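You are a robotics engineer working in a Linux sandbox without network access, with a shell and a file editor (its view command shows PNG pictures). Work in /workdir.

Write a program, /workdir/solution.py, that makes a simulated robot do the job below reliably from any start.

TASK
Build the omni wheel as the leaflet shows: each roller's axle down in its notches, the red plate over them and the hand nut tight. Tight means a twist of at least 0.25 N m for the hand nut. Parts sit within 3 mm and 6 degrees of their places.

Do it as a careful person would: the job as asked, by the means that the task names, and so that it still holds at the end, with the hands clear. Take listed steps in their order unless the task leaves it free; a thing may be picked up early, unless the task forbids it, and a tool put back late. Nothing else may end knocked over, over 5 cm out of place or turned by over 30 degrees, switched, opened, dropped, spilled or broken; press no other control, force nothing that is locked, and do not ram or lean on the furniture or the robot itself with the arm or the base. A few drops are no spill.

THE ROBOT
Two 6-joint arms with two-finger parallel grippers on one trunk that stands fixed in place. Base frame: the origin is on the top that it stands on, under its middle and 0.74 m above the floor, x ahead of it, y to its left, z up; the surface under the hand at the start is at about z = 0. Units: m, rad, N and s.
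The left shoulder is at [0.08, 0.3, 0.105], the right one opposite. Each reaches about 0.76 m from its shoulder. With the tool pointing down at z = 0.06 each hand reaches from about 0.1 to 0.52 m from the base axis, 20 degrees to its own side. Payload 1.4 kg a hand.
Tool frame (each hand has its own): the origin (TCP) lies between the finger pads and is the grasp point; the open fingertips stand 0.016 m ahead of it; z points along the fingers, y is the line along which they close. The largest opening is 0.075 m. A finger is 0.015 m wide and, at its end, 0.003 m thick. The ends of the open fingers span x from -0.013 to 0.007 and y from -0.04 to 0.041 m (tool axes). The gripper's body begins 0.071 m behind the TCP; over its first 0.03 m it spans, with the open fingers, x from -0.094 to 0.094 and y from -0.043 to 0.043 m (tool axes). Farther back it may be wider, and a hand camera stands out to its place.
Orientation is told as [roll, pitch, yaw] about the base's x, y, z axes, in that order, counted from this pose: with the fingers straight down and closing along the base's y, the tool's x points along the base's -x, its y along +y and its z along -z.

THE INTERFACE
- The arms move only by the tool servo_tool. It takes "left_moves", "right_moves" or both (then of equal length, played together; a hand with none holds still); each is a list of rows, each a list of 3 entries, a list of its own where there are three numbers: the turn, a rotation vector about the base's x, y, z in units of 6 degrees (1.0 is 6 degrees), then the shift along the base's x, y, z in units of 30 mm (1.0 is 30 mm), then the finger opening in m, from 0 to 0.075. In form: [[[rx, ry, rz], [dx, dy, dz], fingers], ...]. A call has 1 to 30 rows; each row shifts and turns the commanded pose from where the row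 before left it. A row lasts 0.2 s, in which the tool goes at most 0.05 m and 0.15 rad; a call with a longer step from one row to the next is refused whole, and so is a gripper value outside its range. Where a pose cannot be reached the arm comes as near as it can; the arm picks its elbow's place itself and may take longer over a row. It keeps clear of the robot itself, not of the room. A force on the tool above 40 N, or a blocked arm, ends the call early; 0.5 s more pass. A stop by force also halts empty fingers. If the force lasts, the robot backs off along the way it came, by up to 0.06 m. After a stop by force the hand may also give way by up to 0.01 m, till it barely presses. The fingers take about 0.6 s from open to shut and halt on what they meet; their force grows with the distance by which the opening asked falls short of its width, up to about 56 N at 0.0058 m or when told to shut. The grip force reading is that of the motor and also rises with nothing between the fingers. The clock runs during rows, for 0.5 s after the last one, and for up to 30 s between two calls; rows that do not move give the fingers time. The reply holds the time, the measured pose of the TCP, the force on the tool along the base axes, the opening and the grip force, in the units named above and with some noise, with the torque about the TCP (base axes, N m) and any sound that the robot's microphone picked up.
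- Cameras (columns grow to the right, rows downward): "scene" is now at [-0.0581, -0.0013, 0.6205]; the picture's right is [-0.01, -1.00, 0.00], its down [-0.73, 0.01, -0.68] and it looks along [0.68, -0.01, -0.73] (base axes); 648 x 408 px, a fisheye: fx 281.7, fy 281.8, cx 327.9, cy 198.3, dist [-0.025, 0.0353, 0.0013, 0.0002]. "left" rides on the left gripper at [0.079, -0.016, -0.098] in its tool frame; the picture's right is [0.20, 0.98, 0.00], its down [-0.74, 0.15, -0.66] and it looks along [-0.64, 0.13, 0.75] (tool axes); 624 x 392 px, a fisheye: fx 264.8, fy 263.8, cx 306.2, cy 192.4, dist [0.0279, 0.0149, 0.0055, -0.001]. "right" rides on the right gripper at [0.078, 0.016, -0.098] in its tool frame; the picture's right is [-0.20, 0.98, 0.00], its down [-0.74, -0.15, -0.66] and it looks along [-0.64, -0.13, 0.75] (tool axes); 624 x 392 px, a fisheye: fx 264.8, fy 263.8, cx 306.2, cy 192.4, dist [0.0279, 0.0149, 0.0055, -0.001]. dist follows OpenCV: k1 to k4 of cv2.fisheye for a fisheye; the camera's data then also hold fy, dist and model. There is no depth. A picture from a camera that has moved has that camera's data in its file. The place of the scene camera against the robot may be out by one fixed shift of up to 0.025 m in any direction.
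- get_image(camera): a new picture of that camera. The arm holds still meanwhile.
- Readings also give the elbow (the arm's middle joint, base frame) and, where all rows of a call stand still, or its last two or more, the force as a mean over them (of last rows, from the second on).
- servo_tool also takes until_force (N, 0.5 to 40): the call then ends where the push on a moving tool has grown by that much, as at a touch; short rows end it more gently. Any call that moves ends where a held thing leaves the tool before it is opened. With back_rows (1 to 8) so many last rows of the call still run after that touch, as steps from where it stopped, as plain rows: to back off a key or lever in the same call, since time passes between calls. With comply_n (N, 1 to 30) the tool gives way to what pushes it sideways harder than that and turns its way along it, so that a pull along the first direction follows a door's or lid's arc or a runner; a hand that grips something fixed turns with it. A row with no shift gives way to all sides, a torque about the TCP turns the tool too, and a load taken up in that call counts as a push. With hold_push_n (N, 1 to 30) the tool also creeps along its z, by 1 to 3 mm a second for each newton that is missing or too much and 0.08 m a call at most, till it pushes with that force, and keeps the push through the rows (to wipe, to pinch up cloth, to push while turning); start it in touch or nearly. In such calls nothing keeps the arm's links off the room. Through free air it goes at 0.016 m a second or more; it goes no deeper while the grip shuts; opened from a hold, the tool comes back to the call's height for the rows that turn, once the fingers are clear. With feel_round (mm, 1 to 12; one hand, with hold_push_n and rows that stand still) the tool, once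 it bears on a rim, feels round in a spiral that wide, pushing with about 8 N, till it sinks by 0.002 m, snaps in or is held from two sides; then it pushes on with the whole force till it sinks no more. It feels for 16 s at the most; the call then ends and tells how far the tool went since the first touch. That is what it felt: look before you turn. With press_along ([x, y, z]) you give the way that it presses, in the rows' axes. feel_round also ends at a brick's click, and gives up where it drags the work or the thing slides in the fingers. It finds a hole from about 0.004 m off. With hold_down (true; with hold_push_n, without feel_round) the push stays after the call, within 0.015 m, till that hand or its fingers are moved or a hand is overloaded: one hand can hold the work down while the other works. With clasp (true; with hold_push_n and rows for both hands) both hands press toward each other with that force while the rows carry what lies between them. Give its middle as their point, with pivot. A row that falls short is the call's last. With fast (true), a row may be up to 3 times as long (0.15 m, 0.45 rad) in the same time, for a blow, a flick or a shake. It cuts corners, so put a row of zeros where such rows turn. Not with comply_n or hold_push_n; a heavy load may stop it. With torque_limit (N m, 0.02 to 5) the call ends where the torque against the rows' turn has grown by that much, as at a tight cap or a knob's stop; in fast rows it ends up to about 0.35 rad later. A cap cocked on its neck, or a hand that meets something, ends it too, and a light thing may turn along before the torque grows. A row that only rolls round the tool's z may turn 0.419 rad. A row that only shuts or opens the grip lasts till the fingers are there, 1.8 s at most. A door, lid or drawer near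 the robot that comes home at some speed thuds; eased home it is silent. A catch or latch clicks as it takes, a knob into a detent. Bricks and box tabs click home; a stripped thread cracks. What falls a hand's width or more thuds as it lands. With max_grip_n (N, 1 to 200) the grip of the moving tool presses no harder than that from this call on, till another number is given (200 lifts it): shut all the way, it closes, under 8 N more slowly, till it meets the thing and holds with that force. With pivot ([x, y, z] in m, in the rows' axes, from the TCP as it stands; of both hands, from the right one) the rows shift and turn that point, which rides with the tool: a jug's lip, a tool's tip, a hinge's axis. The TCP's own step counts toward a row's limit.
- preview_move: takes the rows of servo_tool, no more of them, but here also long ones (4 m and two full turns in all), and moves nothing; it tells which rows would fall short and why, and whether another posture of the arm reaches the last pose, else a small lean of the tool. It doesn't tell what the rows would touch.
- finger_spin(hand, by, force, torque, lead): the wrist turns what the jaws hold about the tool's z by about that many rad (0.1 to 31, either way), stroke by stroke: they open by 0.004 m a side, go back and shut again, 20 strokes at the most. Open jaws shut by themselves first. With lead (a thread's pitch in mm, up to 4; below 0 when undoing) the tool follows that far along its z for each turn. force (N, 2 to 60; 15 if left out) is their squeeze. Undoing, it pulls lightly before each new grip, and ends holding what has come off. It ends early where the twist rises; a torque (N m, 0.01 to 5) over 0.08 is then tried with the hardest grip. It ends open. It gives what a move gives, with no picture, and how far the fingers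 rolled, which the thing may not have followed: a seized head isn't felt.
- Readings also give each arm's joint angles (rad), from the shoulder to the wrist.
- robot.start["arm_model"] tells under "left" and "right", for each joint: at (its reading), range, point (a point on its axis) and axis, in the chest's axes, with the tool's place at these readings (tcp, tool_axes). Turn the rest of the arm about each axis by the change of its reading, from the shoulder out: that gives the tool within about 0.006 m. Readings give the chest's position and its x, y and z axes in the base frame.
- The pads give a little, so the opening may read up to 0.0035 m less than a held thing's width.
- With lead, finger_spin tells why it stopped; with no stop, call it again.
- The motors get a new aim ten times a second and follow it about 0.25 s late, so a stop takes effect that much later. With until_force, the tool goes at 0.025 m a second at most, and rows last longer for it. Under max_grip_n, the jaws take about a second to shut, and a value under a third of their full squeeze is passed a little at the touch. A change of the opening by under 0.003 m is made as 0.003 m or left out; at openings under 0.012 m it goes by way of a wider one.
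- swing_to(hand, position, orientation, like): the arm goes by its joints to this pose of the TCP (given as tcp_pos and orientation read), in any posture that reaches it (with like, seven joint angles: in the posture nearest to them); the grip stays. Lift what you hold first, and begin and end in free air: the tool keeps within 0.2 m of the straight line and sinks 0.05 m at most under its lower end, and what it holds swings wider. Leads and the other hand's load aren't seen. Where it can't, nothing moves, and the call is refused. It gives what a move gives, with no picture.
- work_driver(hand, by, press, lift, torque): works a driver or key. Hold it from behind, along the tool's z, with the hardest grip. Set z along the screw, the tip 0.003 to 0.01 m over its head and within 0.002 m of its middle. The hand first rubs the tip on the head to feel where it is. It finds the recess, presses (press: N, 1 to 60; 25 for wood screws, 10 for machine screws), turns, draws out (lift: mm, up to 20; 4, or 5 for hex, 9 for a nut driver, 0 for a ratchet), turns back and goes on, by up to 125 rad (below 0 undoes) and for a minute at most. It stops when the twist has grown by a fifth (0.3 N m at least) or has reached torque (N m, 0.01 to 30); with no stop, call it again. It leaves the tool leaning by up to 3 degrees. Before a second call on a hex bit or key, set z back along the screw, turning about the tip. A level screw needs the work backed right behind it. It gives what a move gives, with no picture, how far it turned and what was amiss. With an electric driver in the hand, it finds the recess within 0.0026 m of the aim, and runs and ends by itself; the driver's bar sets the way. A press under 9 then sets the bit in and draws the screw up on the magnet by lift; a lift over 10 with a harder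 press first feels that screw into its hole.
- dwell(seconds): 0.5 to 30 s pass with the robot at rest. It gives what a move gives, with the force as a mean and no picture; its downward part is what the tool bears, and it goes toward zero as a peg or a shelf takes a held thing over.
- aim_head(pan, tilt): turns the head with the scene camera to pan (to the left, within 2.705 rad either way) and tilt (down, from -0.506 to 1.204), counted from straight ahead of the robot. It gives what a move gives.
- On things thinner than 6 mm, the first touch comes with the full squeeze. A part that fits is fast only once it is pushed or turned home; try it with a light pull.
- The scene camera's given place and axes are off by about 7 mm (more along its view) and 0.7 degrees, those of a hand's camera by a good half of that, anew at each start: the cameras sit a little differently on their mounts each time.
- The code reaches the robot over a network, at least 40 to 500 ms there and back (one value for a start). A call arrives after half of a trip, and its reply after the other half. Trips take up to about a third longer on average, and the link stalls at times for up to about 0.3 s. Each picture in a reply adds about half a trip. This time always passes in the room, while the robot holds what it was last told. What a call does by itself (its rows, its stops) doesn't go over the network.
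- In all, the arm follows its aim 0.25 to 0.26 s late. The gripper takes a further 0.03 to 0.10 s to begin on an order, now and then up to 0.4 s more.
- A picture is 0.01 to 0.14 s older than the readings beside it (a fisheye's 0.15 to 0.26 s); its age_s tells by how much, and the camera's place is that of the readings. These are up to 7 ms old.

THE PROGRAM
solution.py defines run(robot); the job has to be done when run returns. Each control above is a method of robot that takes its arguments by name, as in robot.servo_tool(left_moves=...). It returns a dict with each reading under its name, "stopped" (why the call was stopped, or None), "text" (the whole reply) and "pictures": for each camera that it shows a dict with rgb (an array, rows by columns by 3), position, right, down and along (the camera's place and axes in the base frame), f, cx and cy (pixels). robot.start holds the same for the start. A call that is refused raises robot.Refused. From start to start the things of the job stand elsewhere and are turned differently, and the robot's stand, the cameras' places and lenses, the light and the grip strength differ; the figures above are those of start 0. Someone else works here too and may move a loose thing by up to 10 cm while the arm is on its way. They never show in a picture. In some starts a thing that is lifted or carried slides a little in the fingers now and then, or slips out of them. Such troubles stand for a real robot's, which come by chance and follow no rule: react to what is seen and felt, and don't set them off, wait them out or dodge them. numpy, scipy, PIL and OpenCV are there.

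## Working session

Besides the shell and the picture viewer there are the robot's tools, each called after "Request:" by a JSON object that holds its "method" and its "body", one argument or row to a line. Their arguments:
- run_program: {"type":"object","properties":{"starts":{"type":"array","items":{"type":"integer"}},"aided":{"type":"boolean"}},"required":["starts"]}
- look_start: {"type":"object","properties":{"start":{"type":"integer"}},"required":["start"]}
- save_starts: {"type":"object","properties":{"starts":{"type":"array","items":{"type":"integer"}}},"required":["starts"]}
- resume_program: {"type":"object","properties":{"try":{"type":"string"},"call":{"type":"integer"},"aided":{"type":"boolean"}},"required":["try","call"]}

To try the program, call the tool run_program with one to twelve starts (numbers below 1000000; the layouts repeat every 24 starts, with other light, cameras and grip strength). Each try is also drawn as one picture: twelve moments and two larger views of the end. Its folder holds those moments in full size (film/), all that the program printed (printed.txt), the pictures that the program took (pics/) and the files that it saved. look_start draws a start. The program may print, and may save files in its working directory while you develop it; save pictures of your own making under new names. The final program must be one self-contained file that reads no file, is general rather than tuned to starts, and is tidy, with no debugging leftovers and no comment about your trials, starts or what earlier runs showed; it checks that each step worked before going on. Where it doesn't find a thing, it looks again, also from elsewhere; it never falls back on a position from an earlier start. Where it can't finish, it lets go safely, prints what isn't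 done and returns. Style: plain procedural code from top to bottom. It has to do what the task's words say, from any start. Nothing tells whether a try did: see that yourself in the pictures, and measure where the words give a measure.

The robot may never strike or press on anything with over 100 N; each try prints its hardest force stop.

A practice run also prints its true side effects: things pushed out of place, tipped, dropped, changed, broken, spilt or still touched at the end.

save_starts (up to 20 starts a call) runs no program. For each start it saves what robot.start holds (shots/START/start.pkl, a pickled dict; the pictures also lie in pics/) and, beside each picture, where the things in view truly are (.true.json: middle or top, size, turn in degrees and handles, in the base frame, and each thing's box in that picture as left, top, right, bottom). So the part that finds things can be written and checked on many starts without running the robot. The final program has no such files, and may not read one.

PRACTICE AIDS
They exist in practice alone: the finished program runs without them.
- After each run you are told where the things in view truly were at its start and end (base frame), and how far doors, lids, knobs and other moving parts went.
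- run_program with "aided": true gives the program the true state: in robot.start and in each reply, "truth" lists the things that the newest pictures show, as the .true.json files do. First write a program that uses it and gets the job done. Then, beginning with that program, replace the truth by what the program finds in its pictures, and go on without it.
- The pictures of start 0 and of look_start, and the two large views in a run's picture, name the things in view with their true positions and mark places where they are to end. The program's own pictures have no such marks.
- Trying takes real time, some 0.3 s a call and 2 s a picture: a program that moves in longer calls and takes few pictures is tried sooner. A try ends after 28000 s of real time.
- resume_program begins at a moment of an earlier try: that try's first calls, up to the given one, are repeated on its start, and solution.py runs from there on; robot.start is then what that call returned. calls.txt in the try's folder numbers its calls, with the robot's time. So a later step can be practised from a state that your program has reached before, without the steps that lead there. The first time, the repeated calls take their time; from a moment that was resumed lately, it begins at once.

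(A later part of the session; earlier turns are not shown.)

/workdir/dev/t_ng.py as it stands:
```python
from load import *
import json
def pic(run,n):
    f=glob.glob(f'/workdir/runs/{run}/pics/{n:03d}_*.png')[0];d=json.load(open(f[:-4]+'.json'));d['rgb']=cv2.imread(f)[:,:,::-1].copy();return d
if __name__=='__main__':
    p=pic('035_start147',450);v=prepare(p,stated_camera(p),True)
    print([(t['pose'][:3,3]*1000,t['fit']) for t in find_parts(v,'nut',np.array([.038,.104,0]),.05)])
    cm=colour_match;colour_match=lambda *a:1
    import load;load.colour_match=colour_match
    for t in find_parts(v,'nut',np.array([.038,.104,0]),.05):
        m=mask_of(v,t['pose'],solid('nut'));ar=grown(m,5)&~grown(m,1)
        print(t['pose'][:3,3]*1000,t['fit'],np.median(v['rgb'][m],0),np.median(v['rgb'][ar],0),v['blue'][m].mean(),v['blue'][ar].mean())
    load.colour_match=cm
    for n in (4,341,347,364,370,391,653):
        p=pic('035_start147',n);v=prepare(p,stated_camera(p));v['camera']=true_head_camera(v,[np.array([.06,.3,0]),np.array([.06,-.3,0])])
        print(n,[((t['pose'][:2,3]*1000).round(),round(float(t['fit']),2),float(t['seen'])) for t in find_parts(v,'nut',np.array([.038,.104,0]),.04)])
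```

```bash
cd /workdir && cmp solution.py sol_clean_048.py && echo same && wc -l solution.py && ls -d */ | head -40 && ls -dt runs/* tries/* 2>/dev/null | head -15; cat dev/t_track.py | head -40
```

```text
same
1627 solution.py
__pycache__/
dev/
pics/
runs/
shots/
src/
src_v1/
src_v10/
src_v11/
src_v12/
src_v2/
src_v3/
src_v4/
src_v5/
src_v6/
src_v7/
src_v8/
src_v9/
start0/
runs/048_start229
runs/048_start239
runs/048_start233
runs/048_start232
runs/048_start235
runs/048_start227
runs/048_start231
runs/048_start237
runs/048_start228
runs/048_start236
runs/048_start234
runs/048_start230
runs/047_start215
runs/046_start215
runs/046_start220
from t_ng import *
import sys
B=[np.array([.06,.3,0]),np.array([.06,-.3,0])]
run=sys.argv[1];p=pic(run,3);v=prepare(p,stated_camera(p));E=inv(v['camera'])@true_head_camera(v,B)
for n in sorted(int(f.split('/')[-1].split('_')[0]) for f in glob.glob(f'/workdir/runs/{run}/pics/*scene.png'))[1:]:
    p=pic(run,n);v=prepare(p,stated_camera(p)@E)
    print(n,*[f"{k}{(t['pose'][:2,3]*1000).round()}" for k in sys.argv[2:] for t in find_parts(v,k,*WHOLE_TABLE)[:1] if t['fit']>.6],end=' | ')
print()
```

Request:
{"method": "run_program", "body": {
  "starts": [238,240,241,242,243,244,245,246,247,248,249,250]
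}}

```text
start 238: the program ran to its end; ended at 906 s after 476 calls; force stops 0; side effects: none; picture: runs/049_start238/film.png
truly, at the start (base frame, m): omni wheel hub middle [0.259, -0.13, 0.026], turned -93.0 degrees; rubber roller middle [0.121, -0.117, 0.012], turned -74.0 degrees; rubber roller middle [0.317, 0.267, 0.012], turned -154.0 degrees; rubber roller middle [0.378, 0.089, 0.012], turned 62.0 degrees; rubber roller middle [0.123, 0.131, 0.012], turned -177.0 degrees; rubber roller middle [0.37, -0.222, 0.012], turned -46.0 degrees; rubber roller middle [0.32, -0.434, 0.012], turned -121.0 degrees; rubber roller middle [0.374, -0.35, 0.012], turned 170.0 degrees; rubber roller middle [0.151, -0.236, 0.012], turned -121.0 degrees; clamp plate middle [0.106, -0.46, 0.009], turned -3.0 degrees; hand nut middle [0.358, 0.044, 0.009], turned -154.0 degrees; roller rack middle [0.254, -0.315, 0.004], turned -90.0 degrees; leaflet middle [0.515, -0.067, 0.133], turned -88.0 degrees; roller rack middle [0.237, 0.088, 0.004], turned -75.0 degrees
truly, at the end (base frame, m): omni wheel hub middle [0.261, -0.134, 0.026], turned -178.0 degrees; rubber roller middle [0.259, -0.076, 0.014], turned -178.0 degrees; rubber roller middle [0.301, -0.092, 0.014], turned 137.0 degrees; rubber roller middle [0.32, -0.132, 0.014], turned -88.0 degrees; rubber roller middle [0.264, -0.192, 0.014], turned 2.0 degrees; rubber roller middle [0.219, -0.094, 0.014], turned -133.0 degrees; rubber roller middle [0.304, -0.173, 0.014], turned -133.0 degrees; rubber roller middle [0.204, -0.136, 0.014], turned 92.0 degrees; rubber roller middle [0.222, -0.177, 0.014], turned 137.0 degrees; clamp plate middle [0.261, -0.134, 0.026], turned 2.0 degrees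; hand nut middle [0.261, -0.134, 0.044], turned -136.0 degrees; roller rack middle [0.254, -0.315, 0.004], turned -90.0 degrees; leaflet middle [0.515, -0.067, 0.133], turned -88.0 degrees; roller rack middle [0.237, 0.088, 0.004], turned -75.0 degrees
The wheel is built; the nut took 0.46 N m.

start 240: the program ran to its end; ended at 941 s after 438 calls; force stops 0; side effects: none; picture: runs/049_start240/film.png
truly, at the start (base frame, m): omni wheel hub middle [0.162, -0.098, 0.026], turned 165.0 degrees; rubber roller middle [0.183, 0.206, 0.012], turned -128.0 degrees; rubber roller middle [0.078, 0.095, 0.012], turned -33.0 degrees; rubber roller middle [0.367, 0.214, 0.012], turned -145.0 degrees; rubber roller middle [0.152, 0.048, 0.012], turned 82.0 degrees; rubber roller middle [0.164, -0.229, 0.012], turned 134.0 degrees; rubber roller middle [0.28, -0.181, 0.012], turned 175.0 degrees; rubber roller middle [0.313, -0.348, 0.014], turned 168.0 degrees; rubber roller middle [0.318, -0.07, 0.012], turned 114.0 degrees; clamp plate middle [0.224, -0.514, 0.009], turned -101.0 degrees; hand nut middle [0.349, 0.025, 0.009], turned -76.0 degrees; roller rack middle [0.391, -0.314, 0.004], turned -92.0 degrees; roller rack middle [0.254, 0.115, 0.004], turned -90.0 degrees; leaflet middle [0.552, -0.008, 0.133], turned -87.0 degrees
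truly, at the end (base frame, m): omni wheel hub middle [0.161, -0.106, 0.026], turned 86.0 degrees; rubber roller middle [0.123, -0.061, 0.014], turned -139.0 degrees; rubber roller middle [0.218, -0.11, 0.014], turned -94.0 degrees; rubber roller middle [0.102, -0.102, 0.014], turned 86.0 degrees; rubber roller middle [0.156, -0.164, 0.014], turned -4.0 degrees; rubber roller middle [0.204, -0.068, 0.014], turned 131.0 degrees; rubber roller middle [0.165, -0.048, 0.014], turned 176.0 degrees; rubber roller middle [0.117, -0.144, 0.014], turned 131.0 degrees; rubber roller middle [0.198, -0.15, 0.014], turned 41.0 degrees; clamp plate middle [0.161, -0.106, 0.026], turned -4.0 degrees; hand nut middle [0.161, -0.106, 0.044], turned 15.0 degrees; roller rack middle [0.391, -0.314, 0.004], turned -92.0 degrees; leaflet middle [0.552, -0.008, 0.133], turned -87.0 degrees; roller rack middle [0.254, 0.115, 0.004], turned -90.0 degrees
The wheel is built; the nut took 0.39 N m.

start 241: the program ran to its end; ended at 934 s after 475 calls; force stops 0; side effects: none; picture: runs/049_start241/film.png
truly, at the start (base frame, m): omni wheel hub middle [0.331, -0.255, 0.026], turned 37.0 degrees; rubber roller middle [0.195, -0.333, 0.012], turned 37.0 degrees; rubber roller middle [0.128, 0.072, 0.012], turned 158.0 degrees; rubber roller middle [0.307, -0.101, 0.012], turned -22.0 degrees; rubber roller middle [0.246, -0.047, 0.012], turned -67.0 degrees; rubber roller middle [0.154, -0.246, 0.012], turned -138.0 degrees; rubber roller middle [0.406, -0.18, 0.012], turned -25.0 degrees; rubber roller middle [0.268, -0.498, 0.012], turned 73.0 degrees; rubber roller middle [0.41, -0.507, 0.012], turned 26.0 degrees; clamp plate middle [0.652, -0.438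, 0.009], turned 117.0 degrees; hand nut middle [0.088, -0.014, 0.009], turned 125.0 degrees; leaflet middle [0.483, -0.05, 0.133], turned -46.0 degrees; roller rack middle [0.473, -0.397, 0.004], turned -45.0 degrees; roller rack middle [0.169, -0.093, 0.004], turned -45.0 degrees
truly, at the end (base frame, m): omni wheel hub middle [0.328, -0.264, 0.026], turned -158.0 degrees; rubber roller middle [0.381, -0.286, 0.014], turned -113.0 degrees; rubber roller middle [0.351, -0.211, 0.014], turned -23.0 degrees; rubber roller middle [0.274, -0.286, 0.014], turned 112.0 degrees; rubber roller middle [0.35, -0.318, 0.014], turned 22.0 degrees; rubber roller middle [0.274, -0.242, 0.014], turned 67.0 degrees; rubber roller middle [0.305, -0.317, 0.014], turned 157.0 degrees; rubber roller middle [0.382, -0.242, 0.014], turned -68.0 degrees; rubber roller middle [0.306, -0.21, 0.014], turned -158.0 degrees; clamp plate middle [0.328, -0.264, 0.026], turned 22.0 degrees; hand nut middle [0.328, -0.264, 0.044], turned -96.0 degrees; roller rack middle [0.473, -0.397, 0.004], turned -45.0 degrees; roller rack middle [0.165, -0.095, 0.004], turned -45.0 degrees; leaflet middle [0.483, -0.05, 0.133], turned -46.0 degrees
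Setback: the right arm was stopped: stopped in row 10 (right hand): the held thing left the tool; the commanded pose is now the measured one
The wheel is built; the nut took 0.50 N m.

start 242: the program ran to its end; ended at 921 s after 405 calls; force stops 0; side effects: none; picture: runs/049_start242/film.png
truly, at the start (base frame, m): omni wheel hub middle [0.251, -0.227, 0.026], turned -13.0 degrees; rubber roller middle [0.148, -0.136, 0.017], turned 82.0 degrees; rubber roller middle [0.319, -0.111, 0.012], turned -15.0 degrees; rubber roller middle [0.345, -0.014, 0.012], turned -46.0 degrees; rubber roller middle [0.396, -0.195, 0.012], turned -32.0 degrees; rubber roller middle [0.313, -0.393, 0.012], turned 103.0 degrees; rubber roller middle [0.381, -0.07, 0.012], turned 133.0 degrees; rubber roller middle [0.491, -0.179, 0.012], turned -153.0 degrees; rubber roller middle [0.41, -0.13, 0.012], turned -52.0 degrees; clamp plate middle [0.609, -0.238, 0.009], turned 42.0 degrees; hand nut middle [0.274, 0.087, 0.009], turned 158.0 degrees; roller rack middle [0.473, -0.326, 0.004], turned -45.0 degrees; leaflet middle [0.514, 0.103, 0.133], turned -42.0 degrees; roller rack middle [0.135, -0.089, 0.004], turned -16.0 degrees
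truly, at the end (base frame, m): omni wheel hub middle [0.26, -0.234, 0.026], turned -160.0 degrees; rubber roller middle [0.312, -0.259, 0.014], turned -115.0 degrees; rubber roller middle [0.279, -0.289, 0.014], turned -160.0 degrees; rubber roller middle [0.285, -0.183, 0.014], turned 155.0 degrees; rubber roller middle [0.314, -0.215, 0.014], turned -70.0 degrees; rubber roller middle [0.235, -0.287, 0.014], turned -25.0 degrees; rubber roller middle [0.207, -0.21, 0.014], turned 65.0 degrees; rubber roller middle [0.24, -0.18, 0.014], turned 20.0 degrees; rubber roller middle [0.205, -0.254, 0.014], turned 110.0 degrees; clamp plate middle [0.26, -0.234, 0.026], turned -70.0 degrees; hand nut middle [0.26, -0.234, 0.044], turned 151.0 degrees; roller rack middle [0.473, -0.326, 0.004], turned -45.0 degrees; roller rack middle [0.135, -0.089, 0.004], turned -16.0 degrees; leaflet middle [0.514, 0.103, 0.133], turned -42.0 degrees
The wheel is built; the nut took 0.43 N m.

start 243: the program ran to its end; ended at 904 s after 456 calls; force stops 0; side effects: none; picture: runs/049_start243/film.png
truly, at the start (base frame, m): omni wheel hub middle [0.309, -0.296, 0.026], turned 52.0 degrees; rubber roller middle [0.245, -0.133, 0.012], turned -6.0 degrees; rubber roller middle [0.134, -0.14, 0.012], turned -7.0 degrees; rubber roller middle [0.454, -0.139, 0.012], turned -92.0 degrees; rubber roller middle [0.376, -0.106, 0.012], turned -50.0 degrees; rubber roller middle [0.708, -0.264, 0.012], turned -136.0 degrees; rubber roller middle [0.575, -0.363, 0.012], turned -97.0 degrees; rubber roller middle [0.625, -0.276, 0.012], turned -97.0 degrees; rubber roller middle [0.392, -0.197, 0.012], turned -68.0 degrees; clamp plate middle [0.563,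 -0.578, 0.009], turned -20.0 degrees; hand nut middle [0.038, 0.104, 0.009], turned -61.0 degrees; roller rack middle [0.473, -0.326, 0.004], turned -45.0 degrees; leaflet middle [0.481, 0.097, 0.133], turned -53.0 degrees; roller rack middle [0.169, -0.022, 0.004], turned -45.0 degrees
truly, at the end (base frame, m): omni wheel hub middle [0.316, -0.303, 0.026], turned -94.0 degrees; rubber roller middle [0.312, -0.361, 0.014], turned 176.0 degrees; rubber roller middle [0.354, -0.347, 0.014], turned -139.0 degrees; rubber roller middle [0.258, -0.299, 0.014], turned 86.0 degrees; rubber roller middle [0.272, -0.342, 0.014], turned 131.0 degrees; rubber roller middle [0.32, -0.246, 0.014], turned -4.0 degrees; rubber roller middle [0.278, -0.26, 0.014], turned 41.0 degrees; rubber roller middle [0.36, -0.266, 0.014], turned 131.0 degrees; rubber roller middle [0.374, -0.308, 0.014], turned 86.0 degrees; clamp plate middle [0.316, -0.303, 0.026], turned 176.0 degrees; hand nut middle [0.316, -0.303, 0.044], turned -120.0 degrees; roller rack middle [0.473, -0.326, 0.004], turned -45.0 degrees; roller rack middle [0.169, -0.022, 0.004], turned -45.0 degrees; leaflet middle [0.481, 0.097, 0.133], turned -53.0 degrees
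Setback: the roller is not where it was last seen
The wheel is built; the nut took 0.48 N m.

start 244: the program ran to its end; ended at 2172 s after 1053 calls; force stops 0; side effects: none; picture: runs/049_start244/film.png
truly, at the start (base frame, m): omni wheel hub middle [0.385, -0.181, 0.026], turned -33.0 degrees; rubber roller middle [0.297, 0.124, 0.012], turned 119.0 degrees; rubber roller middle [0.263, -0.246, 0.012], turned 106.0 degrees; rubber roller middle [0.139, -0.206, 0.012], turned 36.0 degrees; rubber roller middle [0.252, -0.111, 0.012], turned 58.0 degrees; rubber roller middle [0.366, -0.036, 0.012], turned -64.0 degrees; rubber roller middle [0.431, -0.552, 0.012], turned -62.0 degrees; rubber roller middle [0.312, -0.418, 0.012], turned -71.0 degrees; rubber roller middle [0.548, -0.219, 0.012], turned 95.0 degrees; clamp plate middle [0.671, -0.386, 0.009], turned 169.0 degrees; hand nut middle [0.123, 0.204, 0.009], turned -68.0 degrees; roller rack middle [0.473, -0.326, 0.004], turned -45.0 degrees; leaflet middle [0.613, -0.005, 0.133], turned -42.0 degrees; roller rack middle [0.169, -0.022, 0.004], turned -45.0 degrees
truly, at the end (base frame, m): omni wheel hub middle [0.436, -0.16, 0.026], turned -30.0 degrees; rubber roller middle [0.492, -0.145, 0.014], turned 105.0 degrees; rubber roller middle [0.379, -0.175, 0.014], turned 105.0 degrees; rubber roller middle [0.486, -0.189, 0.014], turned 60.0 degrees; rubber roller middle [0.386, -0.131, 0.014], turned 60.0 degrees; rubber roller middle [0.45, -0.216, 0.014], turned -165.0 degrees; rubber roller middle [0.421, -0.104, 0.014], turned 15.0 degrees; rubber roller middle [0.407, -0.21, 0.014], turned -30.0 degrees; rubber roller middle [0.464, -0.11, 0.014],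 turned 150.0 degrees; clamp plate middle [0.436, -0.16, 0.026], turned -120.0 degrees; hand nut middle [0.296, 0.04, 0.009], turned -30.0 degrees; roller rack middle [0.473, -0.326, 0.004], turned -45.0 degrees; roller rack middle [0.169, -0.022, 0.004], turned -45.0 degrees; leaflet middle [0.613, -0.005, 0.133], turned -42.0 degrees
Setback: the hand can't bring the nut to its place
Setback: the hand can't bring the nut to its place
Setback: the hand can't bring the nut to its place
Setback: the hand can't bring the nut to its place
Setback: the hand can't bring the nut to its place
Setback: the hand can't bring the nut to its place
Setback: the hand can't bring the nut to its place
Setback: the hand can't bring the nut to its place
Setback: the hand can't bring the nut to its place
Setback: the hand can't bring the nut to its place
Setback: the hand can't bring the nut to its place
Setback: the hand can't bring the nut to its place
Setback: the hand can't bring the nut to its place
Setback: the hand can't bring the nut to its place
Setback: the hand can't bring the nut to its place
Setback: the hand can't bring the nut to its place
Setback: the hand can't bring the nut to its place
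Setback: the hand can't bring the nut to its place
Setback: the hand can't bring the nut to its place
Setback: the hand can't bring the nut to its place
Setback: the hand can't bring the nut to its place
Setback: the hand can't bring the nut to its place
Setback: the hand can't bring the nut to its place
Setback: the hand can't bring the nut to its place
Setback: the hand can't bring the nut to its place
Setback: the hand can't bring the nut to its place
Setback: the hand can't bring the nut to its place
Setback: the hand can't bring the nut to its place
Setback: the hand can't bring the nut to its place
Setback: the hand can't bring the nut to its place
Not done: the hand nut is not tight.

start 245: the program ran to its end; ended at 871 s after 436 calls; force stops 0; side effects: none; picture: runs/049_start245/film.png
truly, at the start (base frame, m): omni wheel hub middle [0.308, -0.277, 0.026], turned -56.0 degrees; rubber roller middle [0.486, -0.203, 0.012], turned -168.0 degrees; rubber roller middle [0.379, -0.119, 0.012], turned -126.0 degrees; rubber roller middle [0.115, -0.02, 0.012], turned -169.0 degrees; rubber roller middle [0.393, -0.201, 0.012], turned -96.0 degrees; rubber roller middle [0.417, -0.434, 0.012], turned -106.0 degrees; rubber roller middle [0.585, -0.278, 0.012], turned -65.0 degrees; rubber roller middle [0.777, -0.349, 0.012], turned -167.0 degrees; rubber roller middle [0.521, -0.509, 0.012], turned -134.0 degrees; clamp plate middle [0.626, -0.596, 0.009], turned -49.0 degrees; hand nut middle [0.261, 0.122, 0.009], turned 161.0 degrees; roller rack middle [0.508, -0.361, 0.004], turned -45.0 degrees; leaflet middle [0.626, -0.05, 0.133], turned -37.0 degrees; roller rack middle [0.204, -0.057, 0.004], turned -45.0 degrees
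truly, at the end (base frame, m): omni wheel hub middle [0.306, -0.28, 0.026], turned 167.0 degrees; rubber roller middle [0.337, -0.329, 0.014], turned 32.0 degrees; rubber roller middle [0.362, -0.292, 0.014], turned 77.0 degrees; rubber roller middle [0.355, -0.249, 0.014], turned -58.0 degrees; rubber roller middle [0.257, -0.31, 0.014], turned 122.0 degrees; rubber roller middle [0.25, -0.266, 0.014], turned 77.0 degrees; rubber roller middle [0.293, -0.336, 0.014], turned 167.0 degrees; rubber roller middle [0.319, -0.223, 0.014], turned -13.0 degrees; rubber roller middle [0.275, -0.23, 0.014], turned 31.0 degrees; clamp plate middle [0.306, -0.28, 0.026], turned 167.0 degrees; hand nut middle [0.306, -0.28, 0.044], turned -39.0 degrees; roller rack middle [0.508, -0.361, 0.004], turned -45.0 degrees; roller rack middle [0.204, -0.057, 0.004], turned -45.0 degrees; leaflet middle [0.626, -0.05, 0.133], turned -37.0 degrees
The wheel is built; the nut took 0.47 N m.

start 246: the program ran to its end; ended at 3967 s after 2395 calls; force stops 0; side effects: none; picture: runs/049_start246/film.png
truly, at the start (base frame, m): omni wheel hub middle [0.365, -0.12, 0.026], turned -45.0 degrees; rubber roller middle [0.184, -0.134, 0.012], turned 27.0 degrees; rubber roller middle [0.296, -0.027, 0.012], turned 17.0 degrees; rubber roller middle [-0.014, 0.216, 0.012], turned 99.0 degrees; rubber roller middle [0.105, 0.069, 0.012], turned 173.0 degrees; rubber roller middle [0.441, -0.225, 0.012], turned -99.0 degrees; rubber roller middle [0.595, -0.332, 0.012], turned 6.0 degrees; rubber roller middle [0.301, -0.331, 0.012], turned -146.0 degrees; rubber roller middle [0.233, -0.184, 0.012], turned -117.0 degrees; clamp plate middle [0.674, -0.438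, 0.009], turned 121.0 degrees; hand nut middle [0.224, 0.155, 0.009], turned 124.0 degrees; roller rack middle [0.473, -0.326, 0.004], turned -45.0 degrees; leaflet middle [0.531, 0.063, 0.133], turned -34.0 degrees; roller rack middle [0.169, -0.022, 0.004], turned -45.0 degrees
truly, at the end (base frame, m): omni wheel hub middle [0.365, -0.12, 0.026], turned -45.0 degrees; rubber roller middle [0.325, -0.161, 0.014], turned -45.0 degrees; rubber roller middle [0.365, -0.062, 0.014], turned 0.0 degrees; rubber roller middle [0.007, 0.236, 0.012], turned 130.0 degrees; rubber roller middle [0.406, -0.08, 0.014], turned 135.0 degrees; rubber roller middle [0.424, -0.119, 0.014], turned -90.0 degrees; rubber roller middle [0.366, -0.178, 0.014], turned 0.0 degrees; rubber roller middle [0.308, -0.12, 0.014], turned -90.0 degrees; rubber roller middle [0.407, -0.161, 0.014], turned -135.0 degrees; clamp plate middle [0.674, -0.438, 0.009], turned 121.0 degrees; hand nut middle [0.224, 0.155, 0.009], turned 124.0 degrees; roller rack middle [0.473, -0.326, 0.004], turned -45.0 degrees; roller rack middle [0.169, -0.022, 0.004], turned -45.0 degrees; leaflet middle [0.531, 0.063, 0.133], turned -34.0 degrees
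Setback: the fingers don't get down beside the roller
Setback: the fingers missed the roller
Setback: the roller is not where it was last seen
Setback: the roller is not where it was last seen
Setback: the roller is not where it was last seen
Setback: no loose roller is to be found within reach
Setback: the roller is not where it was last seen
Setback: no loose roller is to be found within reach
Setback: the roller is not where it was last seen
Setback: the roller is not where it was last seen
Setback: no loose roller is to be found within reach
Setback: no loose roller is to be found within reach
Setback: the roller is not where it was last seen
Setback: no loose roller is to be found within reach
Setback: no loose roller is to be found within reach
Setback: the roller is not where it was last seen
Setback: no loose roller is to be found within reach
Setback: no loose roller is to be found within reach
Setback: the roller is not where it was last seen
Setback: no loose roller is to be found within reach
Setback: no loose roller is to be found within reach
Setback: no loose roller is to be found within reach
Setback: no loose roller is to be found within reach
Setback: no loose roller is to be found within reach
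Setback: no loose roller is to be found within reach
Setback: no loose roller is to be found within reach
Setback: no loose roller is to be found within reach
Setback: no loose roller is to be found within reach
Setback: no loose roller is to be found within reach
Setback: no loose roller is to be found within reach
Not done: 7 of 8 rollers are seated, the plate is not on and the hand nut is not tight.

start 247: the program ran to its end; ended at 828 s after 452 calls; force stops 0; side effects: none; picture: runs/049_start247/film.png
truly, at the start (base frame, m): omni wheel hub middle [0.312, -0.253, 0.026], turned 136.0 degrees; rubber roller middle [0.112, -0.081, 0.017], turned -133.0 degrees; rubber roller middle [0.197, -0.031, 0.012], turned -19.0 degrees; rubber roller middle [0.256, -0.392, 0.012], turned -57.0 degrees; rubber roller middle [0.282, -0.125, 0.012], turned 61.0 degrees; rubber roller middle [0.553, -0.437, 0.012], turned -159.0 degrees; rubber roller middle [0.184, -0.488, 0.012], turned -19.0 degrees; rubber roller middle [0.49, -0.309, 0.012], turned 32.0 degrees; rubber roller middle [0.601, -0.536, 0.012], turned 13.0 degrees; clamp plate middle [0.453, -0.58, 0.009], turned 125.0 degrees; hand nut middle [0.15, -0.256, 0.009], turned 84.0 degrees; leaflet middle [0.363, -0.004, 0.133], turned -45.0 degrees; roller rack middle [0.402, -0.397, 0.004], turned -45.0 degrees; roller rack middle [0.098, -0.093, 0.004], turned -45.0 degrees
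truly, at the end (base frame, m): omni wheel hub middle [0.31, -0.251, 0.026], turned 61.0 degrees; rubber roller middle [0.254, -0.267, 0.014], turned 106.0 degrees; rubber roller middle [0.294, -0.196, 0.014], turned -164.0 degrees; rubber roller middle [0.259, -0.223, 0.014], turned -119.0 degrees; rubber roller middle [0.338, -0.2, 0.014], turned -29.0 degrees; rubber roller middle [0.326, -0.307, 0.014], turned -165.0 degrees; rubber roller middle [0.361, -0.28, 0.014], turned -119.0 degrees; rubber roller middle [0.282, -0.302, 0.014], turned -29.0 degrees; rubber roller middle [0.366, -0.235, 0.014], turned -74.0 degrees; clamp plate middle [0.31, -0.251, 0.026], turned 61.0 degrees; hand nut middle [0.31, -0.251, 0.044], turned 143.0 degrees; roller rack middle [0.402, -0.397, 0.004], turned -45.0 degrees; leaflet middle [0.363, -0.004, 0.133], turned -45.0 degrees; roller rack middle [0.098, -0.092, 0.004], turned -45.0 degrees
The wheel is built; the nut took 0.42 N m.

start 248: the program ran to its end; ended at 911 s after 470 calls; force stops 0; side effects: none; picture: runs/049_start248/film.png
truly, at the start (base frame, m): omni wheel hub middle [0.335, -0.166, 0.026], turned 85.0 degrees; rubber roller middle [0.147, -0.061, 0.012], turned 4.0 degrees; rubber roller middle [0.359, 0.165, 0.012], turned 117.0 degrees; rubber roller middle [0.349, -0.271, 0.012], turned -12.0 degrees; rubber roller middle [0.359, -0.04, 0.012], turned 38.0 degrees; rubber roller middle [0.196, -0.303, 0.012], turned -163.0 degrees; rubber roller middle [0.091, -0.496, 0.012], turned -56.0 degrees; rubber roller middle [0.213, -0.2, 0.012], turned -87.0 degrees; rubber roller middle [0.416, -0.439, 0.012], turned 26.0 degrees; clamp plate middle [0.194, -0.599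, 0.009], turned 178.0 degrees; hand nut middle [0.376, 0.088, 0.009], turned -30.0 degrees; roller rack middle [0.246, -0.425, 0.004], turned -66.0 degrees; leaflet middle [0.555, -0.116, 0.133], turned -79.0 degrees; roller rack middle [0.254, 0.015, 0.004], turned -90.0 degrees
truly, at the end (base frame, m): omni wheel hub middle [0.336, -0.159, 0.026], turned 4.0 degrees; rubber roller middle [0.38, -0.198, 0.014], turned -131.0 degrees; rubber roller middle [0.34, -0.217, 0.014], turned 4.0 degrees; rubber roller middle [0.278, -0.163, 0.014], turned -86.0 degrees; rubber roller middle [0.375, -0.116, 0.014], turned -41.0 degrees; rubber roller middle [0.395, -0.156, 0.014], turned 94.0 degrees; rubber roller middle [0.293, -0.121, 0.014], turned -131.0 degrees; rubber roller middle [0.333, -0.101, 0.014], turned -176.0 degrees; rubber roller middle [0.298, -0.203, 0.014], turned -41.0 degrees; clamp plate middle [0.336, -0.159, 0.026], turned -86.0 degrees; hand nut middle [0.336, -0.159, 0.044], turned 39.0 degrees; roller rack middle [0.246, -0.425, 0.004], turned -66.0 degrees; leaflet middle [0.555, -0.116, 0.133], turned -79.0 degrees; roller rack middle [0.254, 0.015, 0.004], turned -90.0 degrees
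Setback: the roller is not where it was last seen
Setback: the roller is not where it was last seen
The wheel is built; the nut took 0.47 N m.

start 249: the program ran to its end; ended at 859 s after 424 calls; force stops 0; side effects: none; picture: runs/049_start249/film.png
truly, at the start (base frame, m): omni wheel hub middle [0.269, -0.307, 0.026], turned -83.0 degrees; rubber roller middle [0.273, -0.015, 0.012], turned -7.0 degrees; rubber roller middle [0.338, -0.182, 0.012], turned 147.0 degrees; rubber roller middle [0.188, -0.079, 0.017], turned 35.0 degrees; rubber roller middle [0.43, -0.206, 0.012], turned -118.0 degrees; rubber roller middle [0.579, -0.24, 0.012], turned -61.0 degrees; rubber roller middle [0.473, -0.112, 0.012], turned -36.0 degrees; rubber roller middle [0.509, -0.182, 0.012], turned 42.0 degrees; rubber roller middle [0.403, -0.43, 0.012], turned -125.0 degrees; clamp plate middle [0.628, -0.536, 0.009], turned 87.0 degrees; hand nut middle [0.127, 0.089, 0.009], turned 154.0 degrees; roller rack middle [0.508, -0.361, 0.004], turned -45.0 degrees; leaflet middle [0.548, 0.057, 0.133], turned -33.0 degrees; roller rack middle [0.158, -0.073, 0.004], turned -16.0 degrees
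truly, at the end (base frame, m): omni wheel hub middle [0.27, -0.303, 0.026], turned -172.0 degrees; rubber roller middle [0.277, -0.36, 0.014], turned -172.0 degrees; rubber roller middle [0.316, -0.338, 0.014], turned 53.0 degrees; rubber roller middle [0.262, -0.245, 0.014], turned -172.0 degrees; rubber roller middle [0.234, -0.349, 0.014], turned 143.0 degrees; rubber roller middle [0.304, -0.257, 0.014], turned -37.0 degrees; rubber roller middle [0.212, -0.311, 0.014], turned -82.0 degrees; rubber roller middle [0.223, -0.268, 0.014], turned -127.0 degrees; rubber roller middle [0.327, -0.295, 0.014], turned -82.0 degrees; clamp plate middle [0.27, -0.303, 0.026], turned 8.0 degrees; hand nut middle [0.27, -0.303, 0.044], turned 120.0 degrees; roller rack middle [0.508, -0.361, 0.004], turned -45.0 degrees; roller rack middle [0.158, -0.074, 0.004], turned -16.0 degrees; leaflet middle [0.548, 0.057, 0.133], turned -33.0 degrees
The wheel is built; the nut took 0.45 N m.

start 250: the program ran to its end; ended at 1006 s after 525 calls; force stops 0; side effects: none; picture: runs/049_start250/film.png
truly, at the start (base frame, m): omni wheel hub middle [0.386, -0.14, 0.026], turned 151.0 degrees; rubber roller middle [0.162, -0.215, 0.012], turned 59.0 degrees; rubber roller middle [0.217, -0.231, 0.012], turned -131.0 degrees; rubber roller middle [0.281, 0.188, 0.012], turned -130.0 degrees; rubber roller middle [0.317, -0.033, 0.012], turned -175.0 degrees; rubber roller middle [0.332, -0.285, 0.012], turned -104.0 degrees; rubber roller middle [0.291, -0.389, 0.012], turned -110.0 degrees; rubber roller middle [0.547, -0.204, 0.012], turned 129.0 degrees; rubber roller middle [0.458, -0.378, 0.017], turned 44.0 degrees; clamp plate middle [0.607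, -0.409, 0.009], turned -134.0 degrees; hand nut middle [0.202, 0.116, 0.009], turned 60.0 degrees; roller rack middle [0.473, -0.326, 0.004], turned -45.0 degrees; leaflet middle [0.552, 0.059, 0.133], turned -35.0 degrees; roller rack middle [0.169, -0.022, 0.004], turned -45.0 degrees
truly, at the end (base frame, m): omni wheel hub middle [0.397, -0.162, 0.026], turned -47.0 degrees; rubber roller middle [0.399, -0.104, 0.014], turned 177.0 degrees; rubber roller middle [0.436, -0.204, 0.014], turned 43.0 degrees; rubber roller middle [0.339, -0.16, 0.014], turned -92.0 degrees; rubber roller middle [0.355, -0.202, 0.014], turned -47.0 degrees; rubber roller middle [0.455, -0.164, 0.014], turned 88.0 degrees; rubber roller middle [0.439, -0.123, 0.014], turned 132.0 degrees; rubber roller middle [0.395, -0.221, 0.014], turned -2.0 degrees; rubber roller middle [0.357, -0.12, 0.014], turned -138.0 degrees; clamp plate middle [0.397, -0.162, 0.026], turned 43.0 degrees; hand nut middle [0.397, -0.162, 0.044], turned -146.0 degrees; roller rack middle [0.473, -0.327, 0.004], turned -45.0 degrees; roller rack middle [0.169, -0.022, 0.004], turned -45.0 degrees; leaflet middle [0.552, 0.059, 0.133], turned -35.0 degrees
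The wheel is built; the nut took 0.48 N m.
```

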